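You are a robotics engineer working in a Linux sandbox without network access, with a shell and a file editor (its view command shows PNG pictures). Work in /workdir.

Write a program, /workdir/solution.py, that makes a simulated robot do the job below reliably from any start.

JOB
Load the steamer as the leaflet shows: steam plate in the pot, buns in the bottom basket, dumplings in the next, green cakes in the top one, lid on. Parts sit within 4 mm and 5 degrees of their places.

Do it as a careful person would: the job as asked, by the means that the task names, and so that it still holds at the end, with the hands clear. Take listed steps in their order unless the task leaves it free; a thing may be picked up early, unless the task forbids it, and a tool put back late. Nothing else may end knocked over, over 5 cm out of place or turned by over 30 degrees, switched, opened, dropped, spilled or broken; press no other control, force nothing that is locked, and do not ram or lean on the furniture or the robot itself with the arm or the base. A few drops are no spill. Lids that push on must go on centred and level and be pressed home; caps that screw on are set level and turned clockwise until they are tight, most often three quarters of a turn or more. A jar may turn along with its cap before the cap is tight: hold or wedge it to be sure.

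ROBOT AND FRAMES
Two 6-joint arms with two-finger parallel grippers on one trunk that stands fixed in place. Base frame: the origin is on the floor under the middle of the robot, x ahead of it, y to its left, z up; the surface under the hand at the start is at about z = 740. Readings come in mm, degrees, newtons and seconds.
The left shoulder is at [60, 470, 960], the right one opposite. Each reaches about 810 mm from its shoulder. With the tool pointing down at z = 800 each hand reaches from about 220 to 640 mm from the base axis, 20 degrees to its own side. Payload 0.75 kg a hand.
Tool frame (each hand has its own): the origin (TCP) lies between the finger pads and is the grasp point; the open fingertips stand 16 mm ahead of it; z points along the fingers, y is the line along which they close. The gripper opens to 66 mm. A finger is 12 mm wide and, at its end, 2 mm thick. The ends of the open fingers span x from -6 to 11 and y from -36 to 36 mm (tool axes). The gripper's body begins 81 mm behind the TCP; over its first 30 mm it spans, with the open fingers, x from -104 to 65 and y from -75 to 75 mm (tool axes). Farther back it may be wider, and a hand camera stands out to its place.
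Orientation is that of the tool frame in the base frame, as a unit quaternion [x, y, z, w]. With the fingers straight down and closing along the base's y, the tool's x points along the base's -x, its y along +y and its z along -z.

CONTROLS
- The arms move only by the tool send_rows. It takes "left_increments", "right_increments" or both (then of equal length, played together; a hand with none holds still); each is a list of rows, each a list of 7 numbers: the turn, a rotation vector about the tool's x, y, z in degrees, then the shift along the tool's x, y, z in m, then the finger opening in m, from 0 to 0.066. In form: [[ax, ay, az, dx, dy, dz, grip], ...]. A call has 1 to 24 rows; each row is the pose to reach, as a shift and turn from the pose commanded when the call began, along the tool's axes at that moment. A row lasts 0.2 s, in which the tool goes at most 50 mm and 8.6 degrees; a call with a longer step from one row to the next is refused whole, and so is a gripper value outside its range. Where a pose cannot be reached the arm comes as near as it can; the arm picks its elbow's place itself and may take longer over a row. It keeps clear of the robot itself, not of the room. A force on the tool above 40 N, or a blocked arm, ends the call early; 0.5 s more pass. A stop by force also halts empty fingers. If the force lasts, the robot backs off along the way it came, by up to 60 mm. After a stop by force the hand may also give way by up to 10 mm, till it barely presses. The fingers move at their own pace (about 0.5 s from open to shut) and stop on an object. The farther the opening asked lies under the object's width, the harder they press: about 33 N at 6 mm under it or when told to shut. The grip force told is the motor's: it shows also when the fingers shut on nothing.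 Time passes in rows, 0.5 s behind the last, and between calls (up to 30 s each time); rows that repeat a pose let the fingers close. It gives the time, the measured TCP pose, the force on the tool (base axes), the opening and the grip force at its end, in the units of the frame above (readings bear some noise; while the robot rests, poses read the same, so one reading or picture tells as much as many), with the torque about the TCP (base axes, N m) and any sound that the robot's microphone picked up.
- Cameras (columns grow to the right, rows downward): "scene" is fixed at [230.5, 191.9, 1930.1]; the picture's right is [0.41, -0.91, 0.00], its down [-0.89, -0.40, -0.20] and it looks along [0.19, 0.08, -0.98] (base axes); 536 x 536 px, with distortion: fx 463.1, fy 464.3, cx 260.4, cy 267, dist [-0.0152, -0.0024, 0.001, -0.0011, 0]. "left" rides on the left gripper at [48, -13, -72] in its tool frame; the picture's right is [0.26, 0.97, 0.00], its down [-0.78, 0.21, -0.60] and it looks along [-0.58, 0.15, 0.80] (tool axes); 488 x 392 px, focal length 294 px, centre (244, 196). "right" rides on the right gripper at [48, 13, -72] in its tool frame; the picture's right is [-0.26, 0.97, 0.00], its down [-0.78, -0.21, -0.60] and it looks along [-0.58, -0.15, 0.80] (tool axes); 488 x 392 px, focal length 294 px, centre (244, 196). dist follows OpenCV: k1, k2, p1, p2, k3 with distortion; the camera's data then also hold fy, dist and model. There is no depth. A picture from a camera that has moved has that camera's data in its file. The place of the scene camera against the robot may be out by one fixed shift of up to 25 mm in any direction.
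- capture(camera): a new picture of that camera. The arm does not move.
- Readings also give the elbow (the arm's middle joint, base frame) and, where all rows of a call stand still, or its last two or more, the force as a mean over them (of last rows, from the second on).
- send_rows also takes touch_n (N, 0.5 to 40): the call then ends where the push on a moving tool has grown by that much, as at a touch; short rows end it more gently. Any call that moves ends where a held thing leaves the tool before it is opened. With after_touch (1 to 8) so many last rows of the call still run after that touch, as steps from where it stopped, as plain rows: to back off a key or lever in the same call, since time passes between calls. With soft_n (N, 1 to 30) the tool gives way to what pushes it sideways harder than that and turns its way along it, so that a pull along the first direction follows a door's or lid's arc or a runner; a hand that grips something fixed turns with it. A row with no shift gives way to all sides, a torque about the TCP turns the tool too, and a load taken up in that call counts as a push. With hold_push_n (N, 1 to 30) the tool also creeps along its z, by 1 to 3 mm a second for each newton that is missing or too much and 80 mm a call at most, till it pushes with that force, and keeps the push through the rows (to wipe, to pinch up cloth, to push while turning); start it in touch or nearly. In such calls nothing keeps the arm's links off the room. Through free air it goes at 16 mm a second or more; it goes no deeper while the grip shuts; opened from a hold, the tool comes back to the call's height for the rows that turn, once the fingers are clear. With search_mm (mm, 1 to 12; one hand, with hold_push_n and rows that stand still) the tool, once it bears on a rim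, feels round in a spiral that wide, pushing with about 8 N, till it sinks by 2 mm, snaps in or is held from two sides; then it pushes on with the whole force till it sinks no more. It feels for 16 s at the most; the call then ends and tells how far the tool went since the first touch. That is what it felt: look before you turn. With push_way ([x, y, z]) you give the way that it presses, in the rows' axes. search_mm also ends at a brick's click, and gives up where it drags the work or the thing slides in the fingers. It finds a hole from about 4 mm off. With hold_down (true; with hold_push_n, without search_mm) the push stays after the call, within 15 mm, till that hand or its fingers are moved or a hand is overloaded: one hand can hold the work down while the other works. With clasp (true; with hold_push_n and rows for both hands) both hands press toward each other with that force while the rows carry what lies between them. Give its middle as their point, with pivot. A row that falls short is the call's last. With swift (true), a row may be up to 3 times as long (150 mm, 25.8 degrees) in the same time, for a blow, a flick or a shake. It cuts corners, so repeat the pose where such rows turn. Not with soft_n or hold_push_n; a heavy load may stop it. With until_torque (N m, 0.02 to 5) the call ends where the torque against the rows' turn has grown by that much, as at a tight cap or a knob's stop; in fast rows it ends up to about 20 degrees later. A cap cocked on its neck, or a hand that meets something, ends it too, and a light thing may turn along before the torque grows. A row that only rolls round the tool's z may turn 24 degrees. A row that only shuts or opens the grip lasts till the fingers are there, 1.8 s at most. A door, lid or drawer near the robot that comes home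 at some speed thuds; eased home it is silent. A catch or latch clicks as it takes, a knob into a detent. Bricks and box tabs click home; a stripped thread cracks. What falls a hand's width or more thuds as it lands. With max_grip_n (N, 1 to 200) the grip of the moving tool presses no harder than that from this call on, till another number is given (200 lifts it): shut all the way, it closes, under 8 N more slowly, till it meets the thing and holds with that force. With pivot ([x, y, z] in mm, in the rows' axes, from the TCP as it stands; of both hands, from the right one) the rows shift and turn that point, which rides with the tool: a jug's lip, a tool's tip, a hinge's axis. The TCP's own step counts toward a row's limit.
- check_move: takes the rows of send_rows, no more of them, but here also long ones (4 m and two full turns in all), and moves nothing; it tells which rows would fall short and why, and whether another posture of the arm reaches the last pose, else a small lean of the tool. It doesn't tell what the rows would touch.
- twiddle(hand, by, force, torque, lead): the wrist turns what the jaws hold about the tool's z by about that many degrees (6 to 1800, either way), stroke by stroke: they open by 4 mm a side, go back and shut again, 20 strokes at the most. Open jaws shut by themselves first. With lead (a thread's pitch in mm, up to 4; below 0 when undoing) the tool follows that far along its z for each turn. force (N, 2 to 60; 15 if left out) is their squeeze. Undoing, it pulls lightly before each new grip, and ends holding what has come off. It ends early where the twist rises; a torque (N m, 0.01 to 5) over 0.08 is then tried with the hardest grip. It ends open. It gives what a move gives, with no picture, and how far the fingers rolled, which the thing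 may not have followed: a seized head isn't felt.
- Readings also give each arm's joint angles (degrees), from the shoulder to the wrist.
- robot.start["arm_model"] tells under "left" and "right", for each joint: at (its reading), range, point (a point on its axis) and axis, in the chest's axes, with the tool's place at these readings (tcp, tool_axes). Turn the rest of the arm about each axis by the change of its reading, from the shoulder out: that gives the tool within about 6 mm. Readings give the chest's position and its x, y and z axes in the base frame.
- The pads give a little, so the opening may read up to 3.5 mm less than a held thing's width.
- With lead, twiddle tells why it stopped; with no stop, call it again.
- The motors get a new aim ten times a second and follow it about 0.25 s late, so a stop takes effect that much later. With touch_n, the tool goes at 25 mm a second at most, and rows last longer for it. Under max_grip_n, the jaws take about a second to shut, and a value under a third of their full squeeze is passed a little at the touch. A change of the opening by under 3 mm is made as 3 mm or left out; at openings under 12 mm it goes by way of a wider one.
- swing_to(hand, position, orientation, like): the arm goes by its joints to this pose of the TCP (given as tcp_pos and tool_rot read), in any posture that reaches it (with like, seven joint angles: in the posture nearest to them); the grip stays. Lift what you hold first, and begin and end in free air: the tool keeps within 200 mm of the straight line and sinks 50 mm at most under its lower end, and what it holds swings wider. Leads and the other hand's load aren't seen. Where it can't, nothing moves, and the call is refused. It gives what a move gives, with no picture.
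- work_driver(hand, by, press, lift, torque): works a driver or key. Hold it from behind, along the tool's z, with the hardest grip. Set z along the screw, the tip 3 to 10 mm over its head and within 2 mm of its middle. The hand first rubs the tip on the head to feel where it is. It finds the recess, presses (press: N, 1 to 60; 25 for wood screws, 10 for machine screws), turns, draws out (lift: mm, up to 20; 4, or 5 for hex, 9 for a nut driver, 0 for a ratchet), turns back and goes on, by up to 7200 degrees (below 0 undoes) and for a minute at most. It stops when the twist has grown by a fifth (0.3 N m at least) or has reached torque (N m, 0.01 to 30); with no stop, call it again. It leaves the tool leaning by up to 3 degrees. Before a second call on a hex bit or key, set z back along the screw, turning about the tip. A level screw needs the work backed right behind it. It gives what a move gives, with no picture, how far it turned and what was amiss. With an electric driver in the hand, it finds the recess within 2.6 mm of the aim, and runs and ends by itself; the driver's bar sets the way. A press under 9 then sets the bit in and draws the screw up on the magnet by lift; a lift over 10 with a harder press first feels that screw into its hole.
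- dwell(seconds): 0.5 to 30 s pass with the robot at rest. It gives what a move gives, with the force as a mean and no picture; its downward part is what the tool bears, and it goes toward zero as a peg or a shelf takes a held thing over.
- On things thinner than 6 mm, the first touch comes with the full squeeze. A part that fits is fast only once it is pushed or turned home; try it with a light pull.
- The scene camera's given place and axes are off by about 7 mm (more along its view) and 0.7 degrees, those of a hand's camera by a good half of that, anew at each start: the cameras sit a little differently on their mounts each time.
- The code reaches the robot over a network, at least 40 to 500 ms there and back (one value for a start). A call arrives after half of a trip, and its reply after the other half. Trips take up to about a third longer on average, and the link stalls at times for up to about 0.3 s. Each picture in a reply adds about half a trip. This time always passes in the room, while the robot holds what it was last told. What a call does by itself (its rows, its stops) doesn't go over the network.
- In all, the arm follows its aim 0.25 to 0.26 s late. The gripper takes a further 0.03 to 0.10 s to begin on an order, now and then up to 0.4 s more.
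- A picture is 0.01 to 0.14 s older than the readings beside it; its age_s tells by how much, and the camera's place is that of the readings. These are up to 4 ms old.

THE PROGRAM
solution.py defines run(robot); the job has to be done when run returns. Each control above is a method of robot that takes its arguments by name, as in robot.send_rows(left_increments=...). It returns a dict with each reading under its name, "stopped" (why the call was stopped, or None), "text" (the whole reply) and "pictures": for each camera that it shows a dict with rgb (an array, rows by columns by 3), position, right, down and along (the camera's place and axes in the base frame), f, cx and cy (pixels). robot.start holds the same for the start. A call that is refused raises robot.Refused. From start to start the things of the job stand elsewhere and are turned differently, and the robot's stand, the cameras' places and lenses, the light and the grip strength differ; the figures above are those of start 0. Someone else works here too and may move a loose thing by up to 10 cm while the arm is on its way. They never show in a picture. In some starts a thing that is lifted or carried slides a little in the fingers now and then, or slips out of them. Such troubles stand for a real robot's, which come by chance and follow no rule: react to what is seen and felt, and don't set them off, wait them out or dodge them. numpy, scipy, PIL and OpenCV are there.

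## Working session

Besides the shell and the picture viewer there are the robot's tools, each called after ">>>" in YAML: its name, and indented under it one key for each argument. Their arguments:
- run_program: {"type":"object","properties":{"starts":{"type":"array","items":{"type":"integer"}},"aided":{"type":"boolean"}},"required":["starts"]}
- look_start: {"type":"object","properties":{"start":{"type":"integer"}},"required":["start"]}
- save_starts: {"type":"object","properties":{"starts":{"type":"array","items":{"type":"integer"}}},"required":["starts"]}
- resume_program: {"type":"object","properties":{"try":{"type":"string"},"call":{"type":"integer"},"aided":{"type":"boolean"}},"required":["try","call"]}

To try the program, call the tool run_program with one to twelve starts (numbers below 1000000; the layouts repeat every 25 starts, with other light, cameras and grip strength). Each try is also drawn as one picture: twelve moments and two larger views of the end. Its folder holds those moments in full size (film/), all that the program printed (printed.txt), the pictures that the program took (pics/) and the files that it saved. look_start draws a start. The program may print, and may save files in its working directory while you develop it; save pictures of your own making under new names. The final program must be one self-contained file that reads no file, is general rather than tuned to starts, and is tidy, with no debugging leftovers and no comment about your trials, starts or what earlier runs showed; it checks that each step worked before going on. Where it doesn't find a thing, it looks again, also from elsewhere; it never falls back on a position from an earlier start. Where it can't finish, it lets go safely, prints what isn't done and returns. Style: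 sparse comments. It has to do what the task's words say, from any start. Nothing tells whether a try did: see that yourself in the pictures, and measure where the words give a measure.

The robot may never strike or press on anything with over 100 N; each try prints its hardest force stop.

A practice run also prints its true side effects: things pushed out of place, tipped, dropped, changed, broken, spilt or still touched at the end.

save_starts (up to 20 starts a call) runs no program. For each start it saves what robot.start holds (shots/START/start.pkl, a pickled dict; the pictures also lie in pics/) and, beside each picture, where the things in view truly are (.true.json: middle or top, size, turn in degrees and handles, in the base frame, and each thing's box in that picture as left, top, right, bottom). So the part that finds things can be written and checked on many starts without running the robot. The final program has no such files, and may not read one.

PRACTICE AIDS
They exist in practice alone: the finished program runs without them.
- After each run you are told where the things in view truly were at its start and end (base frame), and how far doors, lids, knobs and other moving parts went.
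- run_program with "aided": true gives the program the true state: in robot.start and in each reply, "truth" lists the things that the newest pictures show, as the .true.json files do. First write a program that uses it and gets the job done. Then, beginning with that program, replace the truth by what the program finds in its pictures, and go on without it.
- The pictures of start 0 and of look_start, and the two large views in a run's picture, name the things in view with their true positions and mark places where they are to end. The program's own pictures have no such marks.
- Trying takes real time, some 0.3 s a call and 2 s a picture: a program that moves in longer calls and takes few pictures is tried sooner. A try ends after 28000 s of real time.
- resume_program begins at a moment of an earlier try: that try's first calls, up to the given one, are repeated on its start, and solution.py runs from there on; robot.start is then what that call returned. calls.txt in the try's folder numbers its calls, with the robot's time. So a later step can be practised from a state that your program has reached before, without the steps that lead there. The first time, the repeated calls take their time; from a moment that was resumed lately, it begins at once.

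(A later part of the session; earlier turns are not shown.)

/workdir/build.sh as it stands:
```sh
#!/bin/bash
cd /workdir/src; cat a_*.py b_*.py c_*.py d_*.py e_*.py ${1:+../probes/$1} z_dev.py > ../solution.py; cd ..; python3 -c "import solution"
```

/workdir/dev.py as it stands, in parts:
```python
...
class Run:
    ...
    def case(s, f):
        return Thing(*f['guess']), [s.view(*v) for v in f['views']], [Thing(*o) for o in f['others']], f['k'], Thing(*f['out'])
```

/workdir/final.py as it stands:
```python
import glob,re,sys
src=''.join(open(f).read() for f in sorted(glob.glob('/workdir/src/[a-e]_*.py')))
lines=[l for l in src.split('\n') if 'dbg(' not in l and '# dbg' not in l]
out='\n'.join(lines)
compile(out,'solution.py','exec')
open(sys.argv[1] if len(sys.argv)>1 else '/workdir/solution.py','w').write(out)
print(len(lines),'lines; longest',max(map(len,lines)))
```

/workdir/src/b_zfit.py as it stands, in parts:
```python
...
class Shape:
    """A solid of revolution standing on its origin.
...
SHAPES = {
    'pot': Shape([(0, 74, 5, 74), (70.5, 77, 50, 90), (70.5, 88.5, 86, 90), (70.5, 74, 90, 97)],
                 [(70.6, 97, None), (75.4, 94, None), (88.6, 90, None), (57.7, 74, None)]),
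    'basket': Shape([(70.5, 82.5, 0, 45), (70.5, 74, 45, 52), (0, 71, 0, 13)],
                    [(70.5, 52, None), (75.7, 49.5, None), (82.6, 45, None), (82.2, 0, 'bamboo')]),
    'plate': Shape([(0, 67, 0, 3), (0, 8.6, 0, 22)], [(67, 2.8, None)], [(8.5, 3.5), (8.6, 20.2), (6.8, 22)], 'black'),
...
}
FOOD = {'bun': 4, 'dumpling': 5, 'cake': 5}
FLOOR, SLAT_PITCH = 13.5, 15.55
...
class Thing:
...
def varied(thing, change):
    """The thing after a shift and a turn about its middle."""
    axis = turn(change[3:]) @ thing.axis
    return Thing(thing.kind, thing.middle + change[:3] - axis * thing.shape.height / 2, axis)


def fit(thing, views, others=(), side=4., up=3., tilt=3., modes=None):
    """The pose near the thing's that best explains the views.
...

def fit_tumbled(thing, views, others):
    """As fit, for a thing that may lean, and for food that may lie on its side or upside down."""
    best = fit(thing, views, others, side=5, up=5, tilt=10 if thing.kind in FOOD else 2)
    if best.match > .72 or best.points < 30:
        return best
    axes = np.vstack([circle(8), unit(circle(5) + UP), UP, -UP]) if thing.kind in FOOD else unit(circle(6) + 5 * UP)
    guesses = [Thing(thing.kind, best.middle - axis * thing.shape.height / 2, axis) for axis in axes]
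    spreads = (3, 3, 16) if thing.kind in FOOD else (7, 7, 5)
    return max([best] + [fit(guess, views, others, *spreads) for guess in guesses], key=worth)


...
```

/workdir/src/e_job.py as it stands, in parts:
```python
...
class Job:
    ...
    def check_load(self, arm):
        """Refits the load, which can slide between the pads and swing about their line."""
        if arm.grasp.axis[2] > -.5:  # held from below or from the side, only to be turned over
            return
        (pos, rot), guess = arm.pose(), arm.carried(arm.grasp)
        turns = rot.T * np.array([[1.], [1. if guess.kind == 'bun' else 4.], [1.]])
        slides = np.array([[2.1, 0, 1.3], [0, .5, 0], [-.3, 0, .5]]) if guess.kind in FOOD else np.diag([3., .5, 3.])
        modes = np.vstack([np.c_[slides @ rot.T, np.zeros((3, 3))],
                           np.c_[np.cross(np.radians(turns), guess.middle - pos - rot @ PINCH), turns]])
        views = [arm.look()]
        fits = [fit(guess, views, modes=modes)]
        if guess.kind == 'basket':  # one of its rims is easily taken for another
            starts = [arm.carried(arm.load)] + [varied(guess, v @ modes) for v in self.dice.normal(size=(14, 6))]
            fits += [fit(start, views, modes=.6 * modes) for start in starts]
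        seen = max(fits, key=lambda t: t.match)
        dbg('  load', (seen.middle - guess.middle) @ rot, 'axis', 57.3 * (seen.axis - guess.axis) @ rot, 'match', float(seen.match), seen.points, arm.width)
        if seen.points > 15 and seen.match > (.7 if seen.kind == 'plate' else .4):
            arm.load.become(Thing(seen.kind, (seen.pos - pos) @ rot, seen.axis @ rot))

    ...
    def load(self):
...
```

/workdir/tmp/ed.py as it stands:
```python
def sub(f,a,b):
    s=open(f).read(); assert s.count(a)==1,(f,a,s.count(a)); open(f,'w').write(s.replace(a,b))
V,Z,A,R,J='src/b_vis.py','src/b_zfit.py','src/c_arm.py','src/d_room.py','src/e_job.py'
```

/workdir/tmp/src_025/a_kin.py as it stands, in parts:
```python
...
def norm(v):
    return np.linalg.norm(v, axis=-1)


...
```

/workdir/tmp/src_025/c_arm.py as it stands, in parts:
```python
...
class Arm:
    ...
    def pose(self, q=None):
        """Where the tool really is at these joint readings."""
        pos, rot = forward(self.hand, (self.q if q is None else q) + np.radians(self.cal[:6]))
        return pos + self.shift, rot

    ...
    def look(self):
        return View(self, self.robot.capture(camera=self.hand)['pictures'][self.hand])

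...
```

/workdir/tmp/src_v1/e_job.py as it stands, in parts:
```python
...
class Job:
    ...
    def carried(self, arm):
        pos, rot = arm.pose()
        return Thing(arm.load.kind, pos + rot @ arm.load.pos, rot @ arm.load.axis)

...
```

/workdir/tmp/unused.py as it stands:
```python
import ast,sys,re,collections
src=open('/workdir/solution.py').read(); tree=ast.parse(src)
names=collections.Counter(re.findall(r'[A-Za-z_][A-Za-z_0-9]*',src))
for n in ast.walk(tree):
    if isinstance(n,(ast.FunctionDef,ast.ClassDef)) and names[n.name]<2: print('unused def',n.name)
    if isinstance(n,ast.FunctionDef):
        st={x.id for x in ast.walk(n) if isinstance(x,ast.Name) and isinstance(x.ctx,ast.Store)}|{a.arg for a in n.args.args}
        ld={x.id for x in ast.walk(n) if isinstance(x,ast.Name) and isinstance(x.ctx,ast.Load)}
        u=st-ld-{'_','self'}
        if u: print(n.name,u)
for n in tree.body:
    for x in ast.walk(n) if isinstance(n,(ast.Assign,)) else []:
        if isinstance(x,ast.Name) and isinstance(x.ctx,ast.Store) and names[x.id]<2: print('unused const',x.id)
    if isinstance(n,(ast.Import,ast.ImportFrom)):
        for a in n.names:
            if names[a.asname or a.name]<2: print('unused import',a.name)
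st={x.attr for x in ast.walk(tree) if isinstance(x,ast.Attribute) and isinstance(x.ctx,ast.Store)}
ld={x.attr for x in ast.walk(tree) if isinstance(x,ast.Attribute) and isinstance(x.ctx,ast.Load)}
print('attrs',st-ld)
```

```bash
cd /workdir; cat > tmp/lo7.py <<'EOF'
import pickle,numpy as np
np.set_printoptions(precision=2,suppress=True,linewidth=200)
res=pickle.load(open('/workdir/tmp/lo5.pkl','rb'))
def soft(d,k): n=np.linalg.norm(d,axis=-1,keepdims=True); return d*np.maximum(1-k/(n+1e-9),.4)
e=np.array([r['et'][:2] for r,_ in res])
for name in ('old','both'):
  for base in (0,1):
    for k in (0,.005,.01,.02,.04):
        def rule(c):
            n=np.median([s[1] for s in c])
            return max(c,key=lambda s:(s[1]/n*(s[0]-.3) if base else s[0])-k*abs(s[5][0]))
        b=[[rule(c) for c in out[name]] for r,out in res]
        d=np.array([[(s[2]-r['L'][2][0])[:2] for s in bb] for bb,(r,_) in zip(b,res)])
        x=e-soft(d[:,1],2); cons=np.linalg.norm(d[:,0]-d[:,1],axis=1)
        print(name,base,k,'res',x.std(0),'max %.1f'%np.abs(x-x.mean(0)).max(),'n>2.2',(abs(x[:,0])>2.2).sum(),'incons %.2f %d'%(np.sqrt((cons**2).mean()),(cons>2).sum()))
EOF
python3 tmp/lo7.py
```

```text
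old 0 0 res [1.19 0.8 ] max 4.5 n>2.2 9 incons 1.68 11
old 0 0.005 res [1.18 0.81] max 4.5 n>2.2 9 incons 1.67 10
old 0 0.01 res [1.19 0.82] max 4.5 n>2.2 10 incons 1.68 11
old 0 0.02 res [1.14 0.83] max 4.5 n>2.2 9 incons 1.57 11
old 0 0.04 res [1.15 0.83] max 4.5 n>2.2 9 incons 1.73 11
old 1 0 res [1.19 0.82] max 4.5 n>2.2 10 incons 1.65 10
old 1 0.005 res [1.19 0.81] max 4.5 n>2.2 10 incons 1.66 10
old 1 0.01 res [1.18 0.82] max 4.5 n>2.2 9 incons 1.67 10
old 1 0.02 res [1.17 0.83] max 4.5 n>2.2 10 incons 1.52 8
old 1 0.04 res [1.14 0.83] max 4.5 n>2.2 9 incons 1.75 12
both 0 0 res [1.19 0.87] max 5.3 n>2.2 9 incons 1.75 10
both 0 0.005 res [1.19 0.87] max 5.3 n>2.2 9 incons 1.51 9
both 0 0.01 res [1.19 0.87] max 5.3 n>2.2 9 incons 1.51 8
both 0 0.02 res [1.21 0.88] max 5.3 n>2.2 10 incons 1.58 8
both 0 0.04 res [1.24 0.88] max 6.4 n>2.2 10 incons 1.44 6
both 1 0 res [1.21 0.86] max 5.2 n>2.2 8 incons 1.51 9
both 1 0.005 res [1.17 0.86] max 5.3 n>2.2 8 incons 1.44 8
both 1 0.01 res [1.17 0.86] max 5.3 n>2.2 8 incons 1.44 8
both 1 0.02 res [1.17 0.87] max 5.3 n>2.2 8 incons 1.44 7
both 1 0.04 res [1.23 0.87] max 6.4 n>2.2 9 incons 1.39 6
```

```bash
cd /workdir; cat > tmp/e27.py <<'EOF'
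from ed import *
sub(Z,'''FOOD = {'bun': 4''','''SHAPES['held basket'] = Shape(SHAPES['basket'].solids, SHAPES['basket'].edges + [(73.8, 52, None), (75.7, 45, None)])
FOOD = {'bun': 4''')
sub(Z,'''def fit_tumbled(thing''','''def fit_held_basket(grasped, last, views, modes):
    """As fit, from many starts: this near, one edge of the rim is easily taken for the next."""
    grasped, last = (Thing('held basket', t.pos, t.axis) for t in (grasped, last))
    starts = [last] + [varied(grasped, v @ modes) for v in np.random.default_rng(0).normal(size=(16, len(modes)))]
    fits = [fit(grasped, views, modes=modes)] + [fit(start, views, modes=.6 * modes) for start in starts]
    return max(fits, key=lambda t: t.points * (t.match - .3 - .6 * norm(t.axis - grasped.axis)))


def fit_tumbled(thing''')
sub(J,'''        views = [arm.look()]
        fits = [fit(guess, views, modes=modes)]
        if guess.kind == 'basket':  # one of its rims is easily taken for another
            starts = [arm.carried(arm.load)] + [varied(guess, v @ modes) for v in self.dice.normal(size=(14, 6))]
            fits += [fit(start, views, modes=.6 * modes) for start in starts]
        seen = max(fits, key=lambda t: t.match)
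''','''        if guess.kind == 'basket':
            seen = fit_held_basket(guess, arm.carried(arm.load), [arm.look()], modes)
        else:
            seen = fit(guess, [arm.look()], modes=modes)
''')
EOF
PYTHONPATH=tmp python3 tmp/e27.py; ./build.sh; cat > tmp/v3.py <<'EOF'
import sys; sys.path.insert(0,'/workdir')
from dev import *
for run in ('runs/026_start96','runs/026_start78'):
  R=Run(run); last=None; lc=-99; line=''
  for f in R.fits:
    if f['by'].startswith('check_load<') and f['guess'][0]=='basket' and f['call']!=lc:
        g,(v,),_,k,o=R.case(f); p,rot=v.arm.pose(v.q); fresh=f['by'].endswith('take'); lc=f['call']
        prev=g if fresh else Thing('basket',p+rot@last[0],rot@last[1]); t0=time.time()
        t=fit_held_basket(g,prev,[v],k['modes']); last=((t.pos-p)@rot,t.axis@rot)
        if fresh: print(line); line='%s %d'%(run[-2:],lc)
        line+=' | %.2f %s %s'%(t.match,((t.middle-g.middle)@rot).round(1),(57.3*(t.axis-g.axis)@rot)[:2].round(1))
  print(line,time.time()-t0)
EOF
python3 tmp/v3.py | head -30; sed -n '/def check_load/,/def put_pose/p' src/e_job.py | tail -9
```

```text
96 155 | 0.67 [-4.1  1.2  1.9] [-0.1 -0.8] | 0.67 [-5.1  2.6  2.2] [-0.2 -1. ] | 0.69 [-5.5  2.3  2.8] [-0.  -1.2]
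96 292 | 0.73 [2.5 1.2 3.4] [ 0.5 -0.8] | 0.75 [1.5 2.2 2.9] [ 0.2 -1.1] | 0.76 [2.1 1.8 4.2] [ 0.3 -1.2]
96 542 | 0.68 [-1.6  1.3  1.4] [0.4 1. ] | 0.64 [-1.3  0.7  1.9] [-0.1  1.2] | 0.63 [-0.7  0.8  0.2] [-0.4  0.4]
96 568 | 0.67 [ 5.5  1.  -3.1] [0.8 1.7] | 0.63 [ 5.4  0.9 -1.7] [0.9 1.5] | 0.63 [ 5.3  0.9 -2.4] [0.6 1.4]
96 598 | 0.65 [2.  1.7 1.1] [ 0.2 -0.1] | 0.75 [2.  1.3 3.2] [-0.2 -0.7] | 0.76 [1.9 1.6 3. ] [-0.3 -0.7]
96 626 | 0.62 [-0.3  1.1  3. ] [-0.3  2.3] | 0.64 [-0.6  1.3  2.4] [0.2 1.9] | 0.65 [-1.5  1.2  2.8] [0.4 2. ]
96 657 | 0.55 [1.6 0.9 0.9] [2.4 1.8] | 0.60 [2.1 1.  0.6] [2.4 1.7] | 0.67 [2.8 0.9 1.3] [-0.   1.4]
96 690 | 0.64 [3.2 0.  1.2] [ 1.8 -0.4] | 0.63 [3.5 0.1 0.3] [ 2.1 -0.8] | 0.64 [ 2.7 -0.2  3.1] [2.3 0.6]
96 957 | 0.74 [0.7 0.8 0.2] [-0.2  0.5] | 0.68 [-1.1  1.8  0.4] [0.8 0.6] | 0.69 [-0.9  1.8  1. ] [0.3 0.4] 0.595069169998169

78 193 | 0.58 [-1.   0.4 -1.3] [2.2 1.5] | 0.61 [-1.2  0.3  0.3] [1.7 0.4] | 0.60 [-1.4  0.5  1.1] [1.6 0.4]
78 361 | 0.63 [-1.   1.3  1. ] [ 1.2 -0.5] | 0.64 [-1.7  1.3  2. ] [-0.2 -0.6] | 0.58 [-1.4  1.3  1.1] [ 0.1 -0.4]
78 602 | 0.59 [-1.7  1.4  0.3] [ 1.  -0.1] | 0.63 [-1.6  1.1  0.1] [0.9 0. ] | 0.60 [-1.8  1.3  1. ] [ 0.6 -0.3]
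78 633 | 0.65 [-1.1 -0.9  4.4] [1.3 1.4] | 0.68 [-0.6 -1.3  3.8] [1.  1.4] | 0.67 [-0.3 -1.2  3.3] [0.9 1.4]
78 662 | 0.65 [-1.4 -0.7  2. ] [0.7 0.9] | 0.76 [-0.5 -0.4  1.8] [0.6 0.8] | 0.74 [-0.6 -0.4  2.3] [0.7 0.9]
78 690 | 0.58 [ 3.6  0.8 -0.3] [-1.2  0.8] | 0.60 [ 3.2  0.8 -0.5] [-1.1  0.9] | 0.58 [3.1 1.4 1.2] [ 0.1 -0.3]
78 729 | 0.70 [-0.8 -0.7  1.8] [0.5 0.5] | 0.64 [-2.2 -0.9  2.6] [0.8 1.1] | 0.65 [-1.7 -1.   3.3] [0.8 1.3] 0.5953693389892578
        if guess.kind == 'basket':
            seen = fit_held_basket(guess, arm.carried(arm.load), [arm.look()], modes)
        else:
            seen = fit(guess, [arm.look()], modes=modes)
        dbg('  load', (seen.middle - guess.middle) @ rot, 'axis', 57.3 * (seen.axis - guess.axis) @ rot, 'match', float(seen.match), seen.points, arm.width)
        if seen.points > 15 and seen.match > (.7 if seen.kind == 'plate' else .4):
            arm.load.become(Thing(seen.kind, (seen.pos - pos) @ rot, seen.axis @ rot))

    def put_pose(self, arm, place, keep=False):
```

```bash
cd /workdir; cat > tmp/e28.py <<'EOF'
from ed import *
sub(Z,'''def fit_held_basket(grasped, last, views, modes):''','''def fit_held_basket(basket, views, modes):''')
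sub(Z,'''    grasped, last = (Thing('held basket', t.pos, t.axis) for t in (grasped, last))
    starts = [last] + [varied(grasped, v @ modes) for v in np.random.default_rng(0).normal(size=(16, len(modes)))]
    fits = [fit(grasped, views, modes=modes)] + [fit(start, views, modes=.6 * modes) for start in starts]
    return max(fits, key=lambda t: t.points * (t.match - .3 - .6 * norm(t.axis - grasped.axis)))
''','''    basket = Thing('held basket', basket.pos, basket.axis)
    starts = [varied(basket, v @ modes) for v in np.random.default_rng(1).normal(size=(24, len(modes)))]
    fits = [fit(basket, views, modes=modes)] + [fit(start, views, modes=.6 * modes) for start in starts]
    return max(fits, key=lambda t: t.points * (t.match - .3 - .6 * norm(t.axis - basket.axis)))
''')
sub(J,'''        if guess.kind == 'basket':
            seen = fit_held_basket(guess, arm.carried(arm.load), [arm.look()], modes)
        else:
            seen = fit(guess, [arm.look()], modes=modes)
''','''        seen = (fit_held_basket if guess.kind == 'basket' else fit)(guess, [arm.look()], modes=modes)
''')
EOF
PYTHONPATH=tmp python3 tmp/e28.py; ./build.sh; sed -i 's/fit_held_basket(g,prev,/fit_held_basket(g,/' tmp/v3.py; python3 tmp/v3.py | head -30
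```

```text
96 155 | 0.66 [-3.8  0.7  0. ] [ 0.3 -0.1] | 0.65 [-4.5  1.2 -2.1] [0.8 1.3] | 0.68 [-4.7  0.9 -2.4] [0.4 1.5]
96 292 | 0.73 [2.9 0.5 1. ] [0.5 0.5] | 0.72 [ 2.5  1.  -1.5] [0.6 0.8] | 0.73 [3.  0.9 0.4] [0.3 0.2]
96 542 | 0.68 [-1.5  1.3  1.3] [0.3 0.9] | 0.64 [-1.3  0.7  1.6] [-0.1  1. ] | 0.63 [-1.3  0.7  1.2] [0.1 0.9]
96 568 | 0.59 [ 6.5  0.1 -6.6] [0.8 3. ] | 0.62 [ 5.8  0.8 -1.8] [1.  0.9] | 0.62 [ 5.8  0.9 -2.6] [0.8 0.9]
96 598 | 0.64 [ 2.1  1.4 -0. ] [-0.5  0.8] | 0.72 [2.1 0.8 1.3] [0.1 0.4] | 0.75 [2.6 1.  0.6] [-0.3 -0.1]
96 626 | 0.60 [0.2 1.  2. ] [-0.5  2. ] | 0.63 [-0.4  1.2  2.1] [0.  1.7] | 0.64 [-1.   1.2  1.5] [0.2 1.5]
96 657 | 0.55 [ 7.8 -0.4 -3.1] [-1.3 -0.9] | 0.61 [6.  0.5 0.1] [-1.3  1.9] | 0.65 [2.9 0.9 1.2] [-0.3  1.3]
96 690 | 0.67 [ 3.1 -0.3  2.2] [1.9 0.4] | 0.64 [ 3.4 -0.9  3.4] [1.7 1.5] | 0.64 [ 3.1 -0.4  2.5] [1.9 0.4]
96 957 | 0.74 [0.7 0.8 0.2] [-0.2  0.5] | 0.65 [-0.1  1.  -2.8] [1.1 1.6] | 0.64 [ 0.2  1.1 -1.4] [0.3 1.1] 0.8263192176818848

78 193 | 0.56 [-1.1  0.5 -1. ] [2.1 1.3] | 0.61 [-1.1  0.5  1.7] [0.6 0.4] | 0.61 [-1.5  0.5  1.3] [1.8 0.5]
78 361 | 0.60 [0.6 0.9 2.3] [-1.7 -0.1] | 0.63 [-1.5  0.5 -0.8] [0.1 0.9] | 0.59 [-0.5  0.6 -0.2] [-1.3  0.8]
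78 602 | 0.58 [-1.3  0.8 -1.5] [0.5 1.1] | 0.60 [-1.2  0.7 -1.1] [0.5 0.8] | 0.60 [-1.1  0.9  0.4] [-0.8  0.7]
78 633 | 0.65 [ 0.  -1.2  3.1] [0.8 1.2] | 0.68 [-0.1 -1.1  2.6] [0.7 0.7] | 0.64 [ 0.3 -1.   2.1] [0.5 0.7]
78 662 | 0.66 [-1.4 -0.9  2.3] [0.7 1.3] | 0.74 [-0.5 -0.4  1.7] [0.6 0.8] | 0.74 [-0.7 -0.3  2.4] [0.7 0.8]
78 690 | 0.58 [ 3.6  0.8 -0.3] [-1.2  0.8] | 0.59 [ 3.4  0.7 -0.7] [-0.9  0.9] | 0.57 [ 2.9  0.6 -2.5] [1.4 1. ]
78 729 | 0.70 [-0.9 -0.8  2.3] [0.9 1. ] | 0.64 [-2. -1.  2.] [0.6 0.9] | 0.66 [-1.4 -1.   2.8] [0.8 1.2] 1.1752641201019287
```

```bash
cd /workdir; python3 final.py; python3 tmp/unused.py; python3 -c "import solution"; cp solution.py tmp/final_c.py; rm -rf tmp/src_027; cp -r src tmp/src_027; grep -n 'dbg\|_NOTES\|open(' solution.py | head
```

```text
1842 lines; longest 120
unused def run
attrs set()
```

>>> run_program:
  starts: [107,108,109,110,111,112,113,114,115,116,117,118]

```text
start 107: the program ran to its end; ended at 1844 s after 704 calls; force stops 0; side effects: none; picture: runs/027_start107/film.png
truly, at the start (base frame, mm): steamer pot middle [515.0, 250.0, 788.0], turned -30.0 degrees; steam plate middle [637.0, -194.0, 751.0], turned -106.0 degrees; bamboo steamer basket middle [556.0, 499.0, 766.0], turned -88.0 degrees; frozen white bun middle [274.0, 268.0, 764.0], turned -8.0 degrees; frozen white bun middle [362.0, 271.0, 764.0], turned -53.0 degrees; frozen white bun middle [237.0, 186.0, 762.0], turned -48.0 degrees; frozen white bun middle [362.0, 192.0, 764.0], turned 21.0 degrees; bamboo steamer basket middle [421.0, 727.0, 766.0], turned 31.0 degrees; frozen yellow dumpling middle [284.0, 121.0, 764.0], turned -90.0 degrees; frozen yellow dumpling middle [362.0, 121.0, 764.0],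 turned -53.0 degrees; frozen yellow dumpling middle [284.0, 50.0, 764.0], turned -16.0 degrees; frozen yellow dumpling middle [396.0, 40.0, 764.0], turned 110.0 degrees; frozen yellow dumpling middle [284.0, -21.0, 764.0], turned 58.0 degrees; bamboo steamer basket middle [334.0, 465.0, 766.0], turned -40.0 degrees; frozen green rice cake middle [370.0, -50.0, 758.0], turned 160.0 degrees; frozen green rice cake middle [284.0, -92.0, 758.0], turned -53.0 degrees
truly, at the end (base frame, mm): steamer pot middle [515.0, 250.0, 788.0], turned -30.0 degrees; bamboo steamer basket middle [515.0, 250.0, 856.0], turned -31.0 degrees; bamboo steamer basket middle [515.0, 250.0, 946.0], turned -31.0 degrees; bamboo steamer basket middle [514.0, 249.0, 901.0], turned -32.0 degrees; bamboo steamer lid middle [517.0, 250.0, 988.0], turned -56.0 degrees
the steamer is loaded

start 108: the program ran to its end; ended at 3050 s after 1299 calls; force stops 0; side effects: none; picture: runs/027_start108/film.png
truly, at the start (base frame, mm): steamer pot middle [615.0, 250.0, 788.0], turned -30.0 degrees; steam plate middle [620.0, -140.0, 751.0], turned -90.0 degrees; bamboo steamer basket middle [637.0, 478.0, 766.0], turned -89.0 degrees; frozen white bun middle [366.0, 266.0, 764.0], turned -79.0 degrees; frozen white bun middle [462.0, 271.0, 764.0], turned -53.0 degrees; frozen white bun middle [361.0, 187.0, 764.0], turned 71.0 degrees; frozen white bun middle [462.0, 192.0, 764.0], turned 21.0 degrees; bamboo steamer basket middle [559.0, 706.0, 766.0], turned -129.0 degrees; frozen yellow dumpling middle [384.0, 121.0, 764.0], turned -90.0 degrees; frozen yellow dumpling middle [462.0, 121.0, 764.0], turned -53.0 degrees; frozen yellow dumpling middle [361.0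, 11.0, 764.0], turned -146.0 degrees; frozen yellow dumpling middle [449.0, -12.0, 764.0], turned -164.0 degrees; frozen yellow dumpling middle [394.0, -302.0, 756.0], turned 154.0 degrees; bamboo steamer basket middle [425.0, 445.0, 766.0], turned -40.0 degrees; frozen green rice cake middle [458.0, -75.0, 758.0], turned 167.0 degrees; frozen green rice cake middle [340.0, -150.0, 756.0], turned -115.0 degrees
truly, at the end (base frame, mm): steamer pot middle [646.0, 241.0, 788.0], turned -26.0 degrees; steam plate middle [646.0, 242.0, 825.0], turned -90.0 degrees; bamboo steamer basket middle [661.0, 252.0, 859.0], turned -31.0 degrees; frozen white bun middle [704.0, 264.0, 859.0], turned 40.0 degrees; frozen white bun middle [674.0, 213.0, 865.0], turned 99.0 degrees; bamboo steamer basket middle [533.0, 258.0, 825.0], turned 120.0 degrees; frozen yellow dumpling middle [714.0, 262.0, 904.0], turned 68.0 degrees; frozen yellow dumpling middle [687.0, 215.0, 909.0], turned -11.0 degrees; frozen yellow dumpling middle [678.0, 297.0, 905.0], turned -17.0 degrees; frozen yellow dumpling middle [632.0, 277.0, 910.0], turned -133.0 degrees; frozen yellow dumpling middle [636.0, 227.0, 913.0], turned -89.0 degrees; bamboo steamer basket middle [668.0, 255.0, 904.0], turned -31.0 degrees; frozen green rice cake middle [458.0, -75.0, 758.0], turned 167.0 degrees; frozen green rice cake middle [440.0, 56.0, 758.0], turned -125.0 degrees; frozen green rice cake middle [666.0, -250.0, 750.0], turned -89.0 degrees; frozen green rice cake middle [483.0, -140.0, 758.0], turned 46.0 degrees
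trying again: the pot had been moved
trying again: the dumpling slipped out of the fingers
trying again: the basket is out of reach
trying again: a basket had gone from its place
trying again: a basket had gone from its place
trying again: a basket had gone from its place
trying again: a basket had gone from its place
trying again: a basket had gone from its place
trying again: a basket had gone from its place
stopped: the basket could not be seated
not done: top basket, cakes, lid

start 109: the program ran to its end; ended at 1999 s after 723 calls; force stops 0; side effects: none; picture: runs/027_start109/film.png
truly, at the start (base frame, mm): steamer pot middle [515.0, 250.0, 788.0], turned -30.0 degrees; steam plate middle [597.0, -172.0, 751.0], turned 168.0 degrees; bamboo steamer basket middle [556.0, 471.0, 766.0], turned -92.0 degrees; frozen white bun middle [284.0, 271.0, 764.0], turned -90.0 degrees; frozen white bun middle [362.0, 271.0, 764.0], turned -53.0 degrees; frozen white bun middle [286.0, 183.0, 764.0], turned -10.0 degrees; frozen white bun middle [362.0, 192.0, 764.0], turned 21.0 degrees; bamboo steamer basket middle [472.0, 708.0, 766.0], turned -73.0 degrees; frozen yellow dumpling middle [284.0, 121.0, 764.0], turned -90.0 degrees; frozen yellow dumpling middle [362.0, 121.0, 764.0], turned -53.0 degrees; frozen yellow dumpling middle [372.0, -11.0, 764.0], turned -148.0 degrees; frozen yellow dumpling middle [316.0, -277.0, 756.0], turned 127.0 degrees; frozen yellow dumpling middle [350.0, 62.0, 764.0], turned 101.0 degrees; bamboo steamer basket middle [325.0, 445.0, 766.0], turned -40.0 degrees; frozen green rice cake middle [381.0, -303.0, 750.0], turned 92.0 degrees; frozen green rice cake middle [237.0, -25.0, 755.0], turned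 -72.0 degrees
truly, at the end (base frame, mm): steamer pot middle [515.0, 250.0, 788.0], turned -30.0 degrees; bamboo steamer basket middle [517.0, 249.0, 856.0], turned -31.0 degrees; bamboo steamer basket middle [515.0, 250.0, 946.0], turned 149.0 degrees; bamboo steamer basket middle [517.0, 249.0, 901.0], turned -30.0 degrees; bamboo steamer lid middle [515.0, 249.0, 988.0], turned -73.0 degrees
the steamer is loaded

start 110: the program ran to its end; ended at 1916 s after 842 calls; force stops 0; side effects: none; picture: runs/027_start110/film.png
truly, at the start (base frame, mm): steamer pot middle [615.0, 150.0, 788.0], turned -30.0 degrees; steam plate middle [664.0, -364.0, 751.0], turned -10.0 degrees; bamboo steamer basket middle [652.0, 376.0, 766.0], turned -99.0 degrees; frozen white bun middle [392.0, 29.0, 764.0], turned -170.0 degrees; frozen white bun middle [457.0, 188.0, 764.0], turned -54.0 degrees; frozen white bun middle [344.0, 103.0, 764.0], turned 161.0 degrees; frozen white bun middle [456.0, 109.0, 764.0], turned 20.0 degrees; bamboo steamer basket middle [557.0, 608.0, 766.0], turned 122.0 degrees; frozen yellow dumpling middle [444.0, -81.0, 764.0], turned 71.0 degrees; frozen yellow dumpling middle [351.0, -36.0, 764.0], turned 14.0 degrees; frozen yellow dumpling middle [485.0, -25.0, 764.0], turned -8.0 degrees; frozen yellow dumpling middle [367.0, -359.0, 756.0], turned 67.0 degrees; frozen yellow dumpling middle [374.0, -102.0, 764.0], turned 57.0 degrees; bamboo steamer basket middle [416.0, 382.0, 766.0], turned -3.0 degrees; frozen green rice cake middle [484.0, -224.0, 758.0], turned 111.0 degrees; frozen green rice cake middle [578.0, -221.0, 750.0], turned -113.0 degrees
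truly, at the end (base frame, mm): steamer pot middle [589.0, 182.0, 788.0], turned -32.0 degrees; bamboo steamer basket middle [589.0, 182.0, 856.0], turned -33.0 degrees; bamboo steamer basket middle [589.0, 183.0, 946.0], turned 146.0 degrees; bamboo steamer basket middle [587.0, 183.0, 901.0], turned -30.0 degrees; bamboo steamer lid middle [590.0, 183.0, 988.0], turned 5.0 degrees
the steamer is loaded

start 111: the program ran to its end; ended at 1707 s after 684 calls; force stops 0; side effects: none; picture: runs/027_start111/film.png
truly, at the start (base frame, mm): steamer pot middle [565.0, 250.0, 788.0], turned -30.0 degrees; steam plate middle [633.0, -165.0, 751.0], turned 174.0 degrees; bamboo steamer basket middle [570.0, 455.0, 766.0], turned -90.0 degrees; frozen white bun middle [274.0, 278.0, 761.0], turned 38.0 degrees; frozen white bun middle [402.0, 277.0, 764.0], turned -51.0 degrees; frozen white bun middle [327.0, 195.0, 764.0], turned -14.0 degrees; frozen white bun middle [405.0, 198.0, 764.0], turned 23.0 degrees; bamboo steamer basket middle [544.0, 650.0, 766.0], turned -84.0 degrees; frozen yellow dumpling middle [330.0, 124.0, 764.0], turned -88.0 degrees; frozen yellow dumpling middle [408.0, 127.0, 764.0], turned -51.0 degrees; frozen yellow dumpling middle [333.0, 53.0, 764.0], turned -14.0 degrees; frozen yellow dumpling middle [454.0, -182.0, 764.0], turned 10.0 degrees; frozen yellow dumpling middle [310.0, -12.0, 764.0], turned -150.0 degrees; bamboo steamer basket middle [375.0, 445.0, 766.0], turned -40.0 degrees; frozen green rice cake middle [413.0, -15.0, 758.0], turned -88.0 degrees; frozen green rice cake middle [278.0, -90.0, 750.0], turned 143.0 degrees
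truly, at the end (base frame, mm): steamer pot middle [565.0, 250.0, 788.0], turned -30.0 degrees; bamboo steamer basket middle [565.0, 250.0, 856.0], turned -30.0 degrees; bamboo steamer basket middle [564.0, 251.0, 946.0], turned 149.0 degrees; bamboo steamer basket middle [564.0, 249.0, 901.0], turned -31.0 degrees; bamboo steamer lid middle [565.0, 250.0, 988.0], turned -78.0 degrees
the steamer is loaded

start 112: the program ran to its end; ended at 1902 s after 751 calls; force stops 0; side effects: none; picture: runs/027_start112/film.png
truly, at the start (base frame, mm): steamer pot middle [515.0, 250.0, 788.0], turned -30.0 degrees; steam plate middle [583.0, -225.0, 751.0], turned 110.0 degrees; bamboo steamer basket middle [541.0, 463.0, 766.0], turned -89.0 degrees; frozen white bun middle [284.0, 271.0, 764.0], turned -90.0 degrees; frozen white bun middle [362.0, 271.0, 764.0], turned -53.0 degrees; frozen white bun middle [252.0, 194.0, 764.0], turned 113.0 degrees; frozen white bun middle [362.0, 192.0, 764.0], turned 21.0 degrees; bamboo steamer basket middle [536.0, 690.0, 766.0], turned 14.0 degrees; frozen yellow dumpling middle [284.0, 121.0, 764.0], turned -90.0 degrees; frozen yellow dumpling middle [362.0, 121.0, 764.0], turned -53.0 degrees; frozen yellow dumpling middle [236.0, 35.0, 761.0], turned 12.0 degrees; frozen yellow dumpling middle [327.0, -170.0, 764.0], turned 49.0 degrees; frozen yellow dumpling middle [358.0, -103.0, 764.0], turned 175.0 degrees; bamboo steamer basket middle [325.0, 445.0, 766.0], turned -40.0 degrees; frozen green rice cake middle [363.0, -291.0, 750.0], turned 126.0 degrees; frozen green rice cake middle [408.0, -178.0, 756.0], turned 29.0 degrees
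truly, at the end (base frame, mm): steamer pot middle [515.0, 250.0, 788.0], turned -30.0 degrees; bamboo steamer basket middle [515.0, 250.0, 856.0], turned -30.0 degrees; bamboo steamer basket middle [514.0, 251.0, 946.0], turned -29.0 degrees; bamboo steamer basket middle [516.0, 250.0, 901.0], turned -29.0 degrees; bamboo steamer lid middle [516.0, 250.0, 988.0], turned -84.0 degrees
the steamer is loaded

start 113: the program ran to its end; ended at 1790 s after 795 calls; force stops 0; side effects: none; picture: runs/027_start113/film.png
truly, at the start (base frame, mm): steamer pot middle [627.0, 270.0, 788.0], turned 177.0 degrees; steam plate middle [668.0, -128.0, 751.0], turned 177.0 degrees; bamboo steamer basket middle [641.0, 496.0, 766.0], turned 91.0 degrees; frozen white bun middle [378.0, 277.0, 764.0], turned -90.0 degrees; frozen white bun middle [456.0, 278.0, 764.0], turned -53.0 degrees; frozen white bun middle [378.0, 198.0, 764.0], turned -16.0 degrees; frozen white bun middle [456.0, 199.0, 764.0], turned 21.0 degrees; bamboo steamer basket middle [480.0, 713.0, 766.0], turned -79.0 degrees; frozen yellow dumpling middle [379.0, 127.0, 764.0], turned -90.0 degrees; frozen yellow dumpling middle [457.0, 128.0, 764.0], turned -53.0 degrees; frozen yellow dumpling middle [330.0, 68.0, 761.0], turned 103.0 degrees; frozen yellow dumpling middle [457.0, 57.0, 764.0], turned 21.0 degrees; frozen yellow dumpling middle [557.0, -303.0, 756.0], turned -127.0 degrees; bamboo steamer basket middle [426.0, 486.0, 766.0], turned 8.0 degrees; frozen green rice cake middle [480.0, -8.0, 758.0], turned 102.0 degrees; frozen green rice cake middle [372.0, -10.0, 758.0], turned -31.0 degrees
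truly, at the end (base frame, mm): steamer pot middle [591.0, 287.0, 788.0], turned 176.0 degrees; bamboo steamer basket middle [592.0, 287.0, 856.0], turned -3.0 degrees; bamboo steamer basket middle [591.0, 286.0, 946.0], turned 178.0 degrees; bamboo steamer basket middle [593.0, 285.0, 901.0], turned -3.0 degrees; bamboo steamer lid middle [592.0, 287.0, 988.0], turned -56.0 degrees
trying again: the grasp missed the dumpling
the steamer is loaded

start 114: the program ran to its end; ended at 2002 s after 875 calls; force stops 0; side effects: none; picture: runs/027_start114/film.png
truly, at the start (base frame, mm): steamer pot middle [515.0, 200.0, 788.0], turned -30.0 degrees; steam plate middle [729.0, -216.0, 751.0], turned 70.0 degrees; bamboo steamer basket middle [524.0, 422.0, 766.0], turned -93.0 degrees; frozen white bun middle [358.0, 15.0, 764.0], turned 82.0 degrees; frozen white bun middle [362.0, 221.0, 764.0], turned -53.0 degrees; frozen white bun middle [284.0, 142.0, 764.0], turned -16.0 degrees; frozen white bun middle [362.0, 142.0, 764.0], turned 21.0 degrees; bamboo steamer basket middle [450.0, 636.0, 766.0], turned -8.0 degrees; frozen yellow dumpling middle [230.0, -8.0, 760.0], turned -105.0 degrees; frozen yellow dumpling middle [394.0, -127.0, 764.0], turned 72.0 degrees; frozen yellow dumpling middle [467.0, -357.0, 756.0], turned 91.0 degrees; frozen yellow dumpling middle [560.0, -203.0, 756.0], turned -150.0 degrees; frozen yellow dumpling middle [276.0, 52.0, 764.0], turned 83.0 degrees; bamboo steamer basket middle [325.0, 395.0, 766.0], turned -40.0 degrees; frozen green rice cake middle [527.0, -290.0, 750.0], turned -54.0 degrees; frozen green rice cake middle [284.0, -142.0, 758.0], turned -53.0 degrees
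truly, at the end (base frame, mm): steamer pot middle [515.0, 200.0, 788.0], turned -30.0 degrees; bamboo steamer basket middle [515.0, 200.0, 856.0], turned 150.0 degrees; bamboo steamer basket middle [514.0, 201.0, 946.0], turned -33.0 degrees; bamboo steamer basket middle [515.0, 202.0, 901.0], turned -32.0 degrees; bamboo steamer lid middle [515.0, 201.0, 988.0], turned -80.0 degrees
the steamer is loaded

start 115: the program ran to its end; ended at 1696 s after 727 calls; force stops 0; side effects: none; picture: runs/027_start115/film.png
truly, at the start (base frame, mm): steamer pot middle [565.0, 300.0, 788.0], turned -30.0 degrees; steam plate middle [643.0, -177.0, 751.0], turned -118.0 degrees; bamboo steamer basket middle [666.0, 529.0, 766.0], turned -92.0 degrees; frozen white bun middle [308.0, 329.0, 764.0], turned -45.0 degrees; frozen white bun middle [412.0, 321.0, 764.0], turned -53.0 degrees; frozen white bun middle [334.0, 242.0, 764.0], turned -16.0 degrees; frozen white bun middle [412.0, 242.0, 764.0], turned 21.0 degrees; bamboo steamer basket middle [404.0, 731.0, 766.0], turned -82.0 degrees; frozen yellow dumpling middle [324.0, 104.0, 764.0], turned 177.0 degrees; frozen yellow dumpling middle [314.0, -8.0, 764.0], turned -141.0 degrees; frozen yellow dumpling middle [364.0, -81.0, 764.0], turned -88.0 degrees; frozen yellow dumpling middle [521.0, -39.0, 756.0], turned -95.0 degrees; frozen yellow dumpling middle [443.0, -29.0, 764.0], turned -119.0 degrees; bamboo steamer basket middle [425.0, 491.0, 766.0], turned -13.0 degrees; frozen green rice cake middle [507.0, -104.0, 750.0], turned 113.0 degrees; frozen green rice cake middle [465.0, -251.0, 750.0], turned 81.0 degrees
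truly, at the end (base frame, mm): steamer pot middle [565.0, 300.0, 788.0], turned -30.0 degrees; bamboo steamer basket middle [563.0, 301.0, 901.0], turned -29.0 degrees; bamboo steamer basket middle [563.0, 301.0, 946.0], turned 151.0 degrees; bamboo steamer basket middle [565.0, 300.0, 856.0], turned -30.0 degrees; bamboo steamer lid middle [564.0, 300.0, 988.0], turned -70.0 degrees
the steamer is loaded

start 116: the program ran to its end; ended at 1897 s after 822 calls; force stops 0; side effects: none; picture: runs/027_start116/film.png
truly, at the start (base frame, mm): steamer pot middle [565.0, 100.0, 788.0], turned -30.0 degrees; steam plate middle [659.0, -308.0, 751.0], turned 22.0 degrees; bamboo steamer basket middle [628.0, 335.0, 766.0], turned -86.0 degrees; frozen white bun middle [326.0, 127.0, 764.0], turned 135.0 degrees; frozen white bun middle [412.0, 121.0, 764.0], turned -53.0 degrees; frozen white bun middle [284.0, 34.0, 761.0], turned 1.0 degrees; frozen white bun middle [412.0, 42.0, 764.0], turned 21.0 degrees; bamboo steamer basket middle [618.0, 591.0, 766.0], turned 20.0 degrees; frozen yellow dumpling middle [316.0, -27.0, 764.0], turned -51.0 degrees; frozen yellow dumpling middle [412.0, -29.0, 764.0], turned -53.0 degrees; frozen yellow dumpling middle [334.0, -100.0, 764.0], turned -16.0 degrees; frozen yellow dumpling middle [412.0, -100.0, 764.0], turned 21.0 degrees; frozen yellow dumpling middle [334.0, -171.0, 764.0], turned 58.0 degrees; bamboo steamer basket middle [401.0, 332.0, 766.0], turned -46.0 degrees; frozen green rice cake middle [330.0, -426.0, 750.0], turned -17.0 degrees; frozen green rice cake middle [494.0, -259.0, 750.0], turned 62.0 degrees
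truly, at the end (base frame, mm): steamer pot middle [541.0, 137.0, 788.0], turned -31.0 degrees; bamboo steamer basket middle [542.0, 136.0, 856.0], turned -32.0 degrees; bamboo steamer basket middle [540.0, 136.0, 946.0], turned -32.0 degrees; bamboo steamer basket middle [541.0, 137.0, 901.0], turned -31.0 degrees; bamboo steamer lid middle [542.0, 137.0, 988.0], turned -66.0 degrees
the steamer is loaded

start 117: the program ran to its end; ended at 2936 s after 1136 calls; force stops 0; side effects: none; picture: runs/027_start117/film.png
truly, at the start (base frame, mm): steamer pot middle [565.0, 100.0, 788.0], turned -29.0 degrees; steam plate middle [624.0, -277.0, 751.0], turned -96.0 degrees; bamboo steamer basket middle [589.0, 316.0, 766.0], turned -98.0 degrees; frozen white bun middle [334.0, 121.0, 764.0], turned -90.0 degrees; frozen white bun middle [412.0, 121.0, 764.0], turned -53.0 degrees; frozen white bun middle [334.0, 42.0, 764.0], turned -16.0 degrees; frozen white bun middle [412.0, 42.0, 764.0], turned 21.0 degrees; bamboo steamer basket middle [556.0, 558.0, 766.0], turned -22.0 degrees; frozen yellow dumpling middle [305.0, -34.0, 764.0], turned -124.0 degrees; frozen yellow dumpling middle [412.0, -29.0, 764.0], turned -53.0 degrees; frozen yellow dumpling middle [334.0, -100.0, 764.0], turned -16.0 degrees; frozen yellow dumpling middle [479.0, -402.0, 756.0], turned -70.0 degrees; frozen yellow dumpling middle [442.0, -101.0, 764.0], turned -91.0 degrees; bamboo steamer basket middle [375.0, 295.0, 766.0], turned -40.0 degrees; frozen green rice cake middle [391.0, -209.0, 758.0], turned -180.0 degrees; frozen green rice cake middle [301.0, -351.0, 758.0], turned 102.0 degrees
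truly, at the end (base frame, mm): steamer pot middle [541.0, 138.0, 788.0], turned -30.0 degrees; bamboo steamer basket middle [539.0, 137.0, 856.0], turned -32.0 degrees; bamboo steamer basket middle [538.0, 139.0, 946.0], turned -32.0 degrees; bamboo steamer basket middle [539.0, 137.0, 901.0], turned -32.0 degrees; bamboo steamer lid middle [539.0, 139.0, 988.0], turned -40.0 degrees
trying again: the bun had been moved
trying again: the dumpling slipped out of the fingers
the steamer is loaded

start 118: the program ran to its end; ended at 2657 s after 1141 calls; force stops 0; side effects: none; picture: runs/027_start118/film.png
truly, at the start (base frame, mm): steamer pot middle [565.0, 150.0, 788.0], turned -30.0 degrees; steam plate middle [719.0, -254.0, 751.0], turned -109.0 degrees; bamboo steamer basket middle [590.0, 374.0, 766.0], turned -85.0 degrees; frozen white bun middle [334.0, 171.0, 764.0], turned -90.0 degrees; frozen white bun middle [412.0, 171.0, 764.0], turned -53.0 degrees; frozen white bun middle [290.0, 91.0, 762.0], turned -113.0 degrees; frozen white bun middle [384.0, 39.0, 764.0], turned 91.0 degrees; bamboo steamer basket middle [510.0, 589.0, 766.0], turned 161.0 degrees; frozen yellow dumpling middle [271.0, -36.0, 756.0], turned 102.0 degrees; frozen yellow dumpling middle [282.0, -198.0, 760.0], turned 28.0 degrees; frozen yellow dumpling middle [353.0, -254.0, 764.0], turned 125.0 degrees; frozen yellow dumpling middle [417.0, -65.0, 764.0], turned -177.0 degrees; frozen yellow dumpling middle [301.0, -135.0, 764.0], turned -64.0 degrees; bamboo steamer basket middle [375.0, 345.0, 766.0], turned -40.0 degrees; frozen green rice cake middle [438.0, -125.0, 758.0], turned 57.0 degrees; frozen green rice cake middle [286.0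, -272.0, 755.0], turned -134.0 degrees
truly, at the end (base frame, mm): steamer pot middle [537.0, 180.0, 788.0], turned -27.0 degrees; bamboo steamer basket middle [537.0, 178.0, 856.0], turned -30.0 degrees; bamboo steamer basket middle [536.0, 180.0, 946.0], turned 152.0 degrees; bamboo steamer basket middle [536.0, 178.0, 901.0], turned -30.0 degrees; bamboo steamer lid middle [537.0, 180.0, 988.0], turned -65.0 degrees
trying again: the grasp missed the bun
trying again: the bun slipped out of the fingers
the steamer is loaded
```

View /workdir/runs/027_start108/film.png

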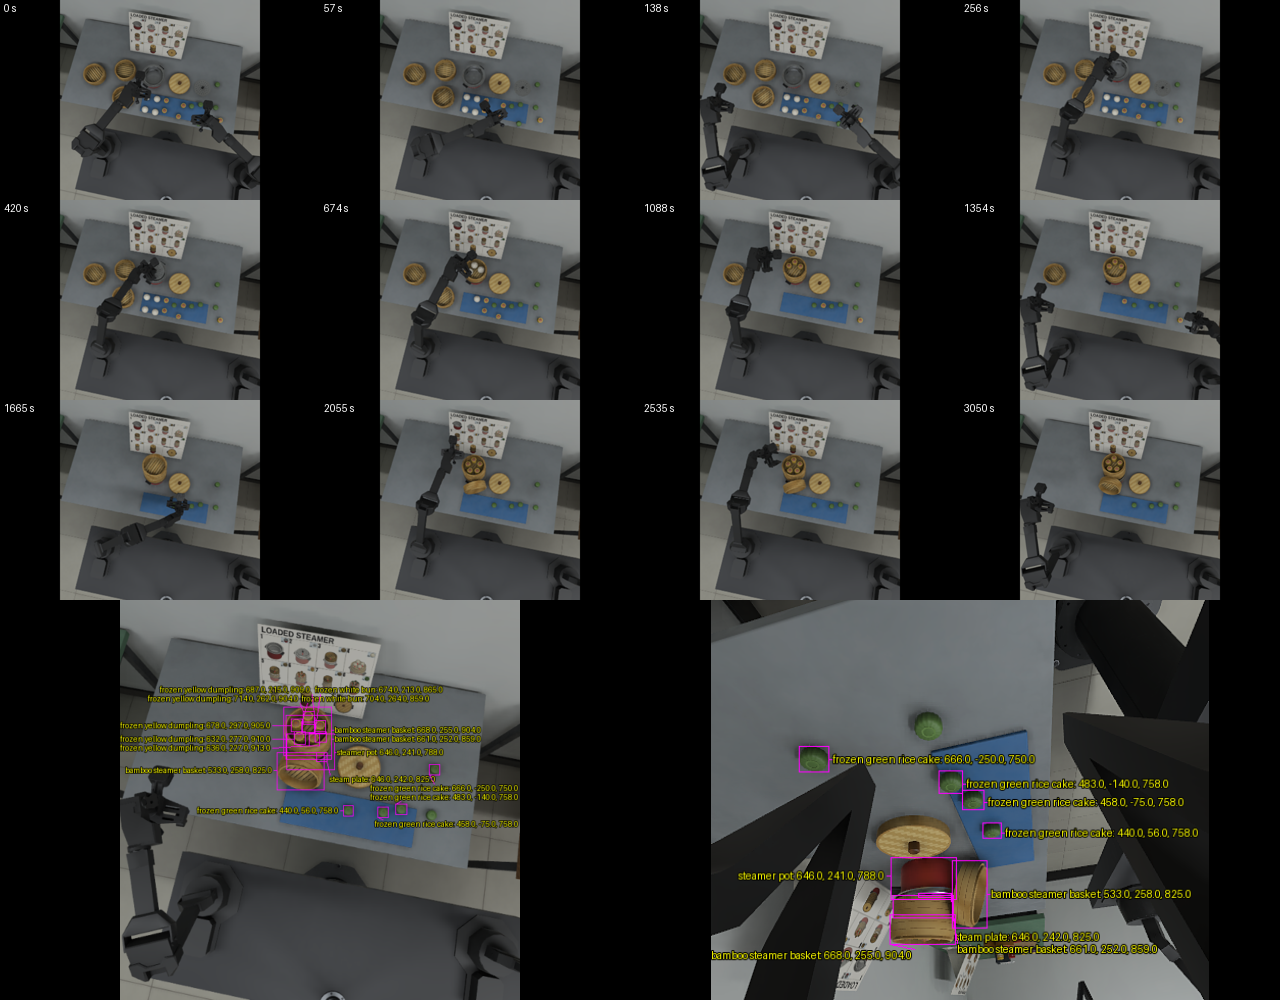

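```bash
cd /workdir; cat tmp/pics.py; head -c 600 runs/027_start108/calls.txt; echo; ls runs/027_start108; ls runs/027_start108/pics | wc -l; grep -n -i 'max_grip_n' runs/027_start108/calls.txt | tail -8 | cut -c1-200
```

```text
import sys; sys.path.insert(0,'/workdir')
from dev import *
class F0:
    start=pickle.load(open(sorted(glob.glob('/workdir/runs/023_start72/log.pkl'))[0],'rb'))[0][2]
def pic(f):
    p=json.load(open(f[:-4]+'.json')); p={k:np.array(v) if isinstance(v,list) else v for k,v in p.items()}
    p['rgb']=np.ascontiguousarray(cv2.imread(f)[...,::-1]); return p
def load(run):
    files=sorted([f for f in glob.glob(run+'/pics/*.png') if not os.path.basename(f).startswith('000')],key=lambda f:int(os.path.basename(f).split('_')[0]))
    job=Job(F0); arms={a.hand:a for a in job.arms}
    views=[]
    for f in files:
        h='left' if 'left' in f else 'right'; v=View(arms[h],pic(f)); v.name=os.path.basename(f)[:-4]; views.append(v)
    groups=[list(g) for _,g in itertools.groupby(views,key=lambda v:v.arm.hand)]
    for arm,vs in ((job.left,groups[0]),(job.right,groups[1][:16])):
        pts,doubt=calibrate(arm,vs); arm.grey=table_grey(vs)
        for v in vs: v.update()
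        job.room.board=find_board(vs); job.align(arm,job.spot_all(vs),job.room.things)
        for v in vs: v.update()
        job.merge(arm,job.spot_all(vs),vs)
    for v in views: v.update()
    return job,views
1 2.8 s swing_to
2 4.5 s swing_to
3 7.3 s send_rows
4 7.4 s capture
5 10.3 s send_rows
6 10.4 s capture
7 13.6 s send_rows
8 13.7 s capture
9 17.2 s send_rows
10 17.3 s capture
11 21.3 s send_rows
12 21.4 s capture
13 25.0 s send_rows
14 25.1 s capture
15 28.4 s send_rows
16 28.4 s capture
17 32.1 s send_rows
18 32.2 s capture
19 35.2 s send_rows
20 35.3 s capture
21 39.2 s send_rows
22 39.2 s capture
23 42.9 s send_rows
24 43.0 s capture
25 45.9 s send_rows
26 45.9 s capture
27 50.0 s send_rows
28 50.0 s capture
29 53.5 s send_rows
30 53.6 s capture
31 56.6 s send_rows
32 56.7 s capture
33 62
calls.txt
film
film.png
pics
printed.txt
solution.py
1038
```

```bash
cd /workdir; cat > tmp/seq.py <<'EOF'
import sys,glob,os,json,cv2,numpy as np
run,t0,t1=sys.argv[1],float(sys.argv[2]),float(sys.argv[3]); step=int(sys.argv[4]) if len(sys.argv)>4 else 1
calls=[l.split() for l in open(run+'/calls.txt')]; caps=[(int(c[0]),float(c[1])) for c in calls if c[3]=='capture']
files=sorted([f for f in glob.glob(run+'/pics/*.png') if not os.path.basename(f).startswith('000')],key=lambda f:int(os.path.basename(f).split('_')[0]))
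ims=[]
for (n,t),f in zip(caps,files):
    if t0<=t<=t1:
        im=cv2.resize(cv2.imread(f)[::-1,::-1],(244,196),interpolation=cv2.INTER_AREA); p=json.load(open(f[:-4]+'.json'))['position']
        cv2.putText(im,'%d %ds %s'%(n,t,os.path.basename(f)[:-4]),(2,12),0,.42,(0,255,255)); cv2.putText(im,'%d %d %d'%tuple(p),(2,26),0,.42,(0,255,255)); ims.append(im)
ims=ims[::step]; print(len(ims)); ims+=[ims[0]*0]*(-len(ims)%7)
cv2.imwrite('tmp/a.png',np.vstack([np.hstack(ims[i:i+7]) for i in range(0,len(ims),7)]))
EOF
python3 tmp/seq.py runs/027_start108 1480 1960
```

```text
83
```

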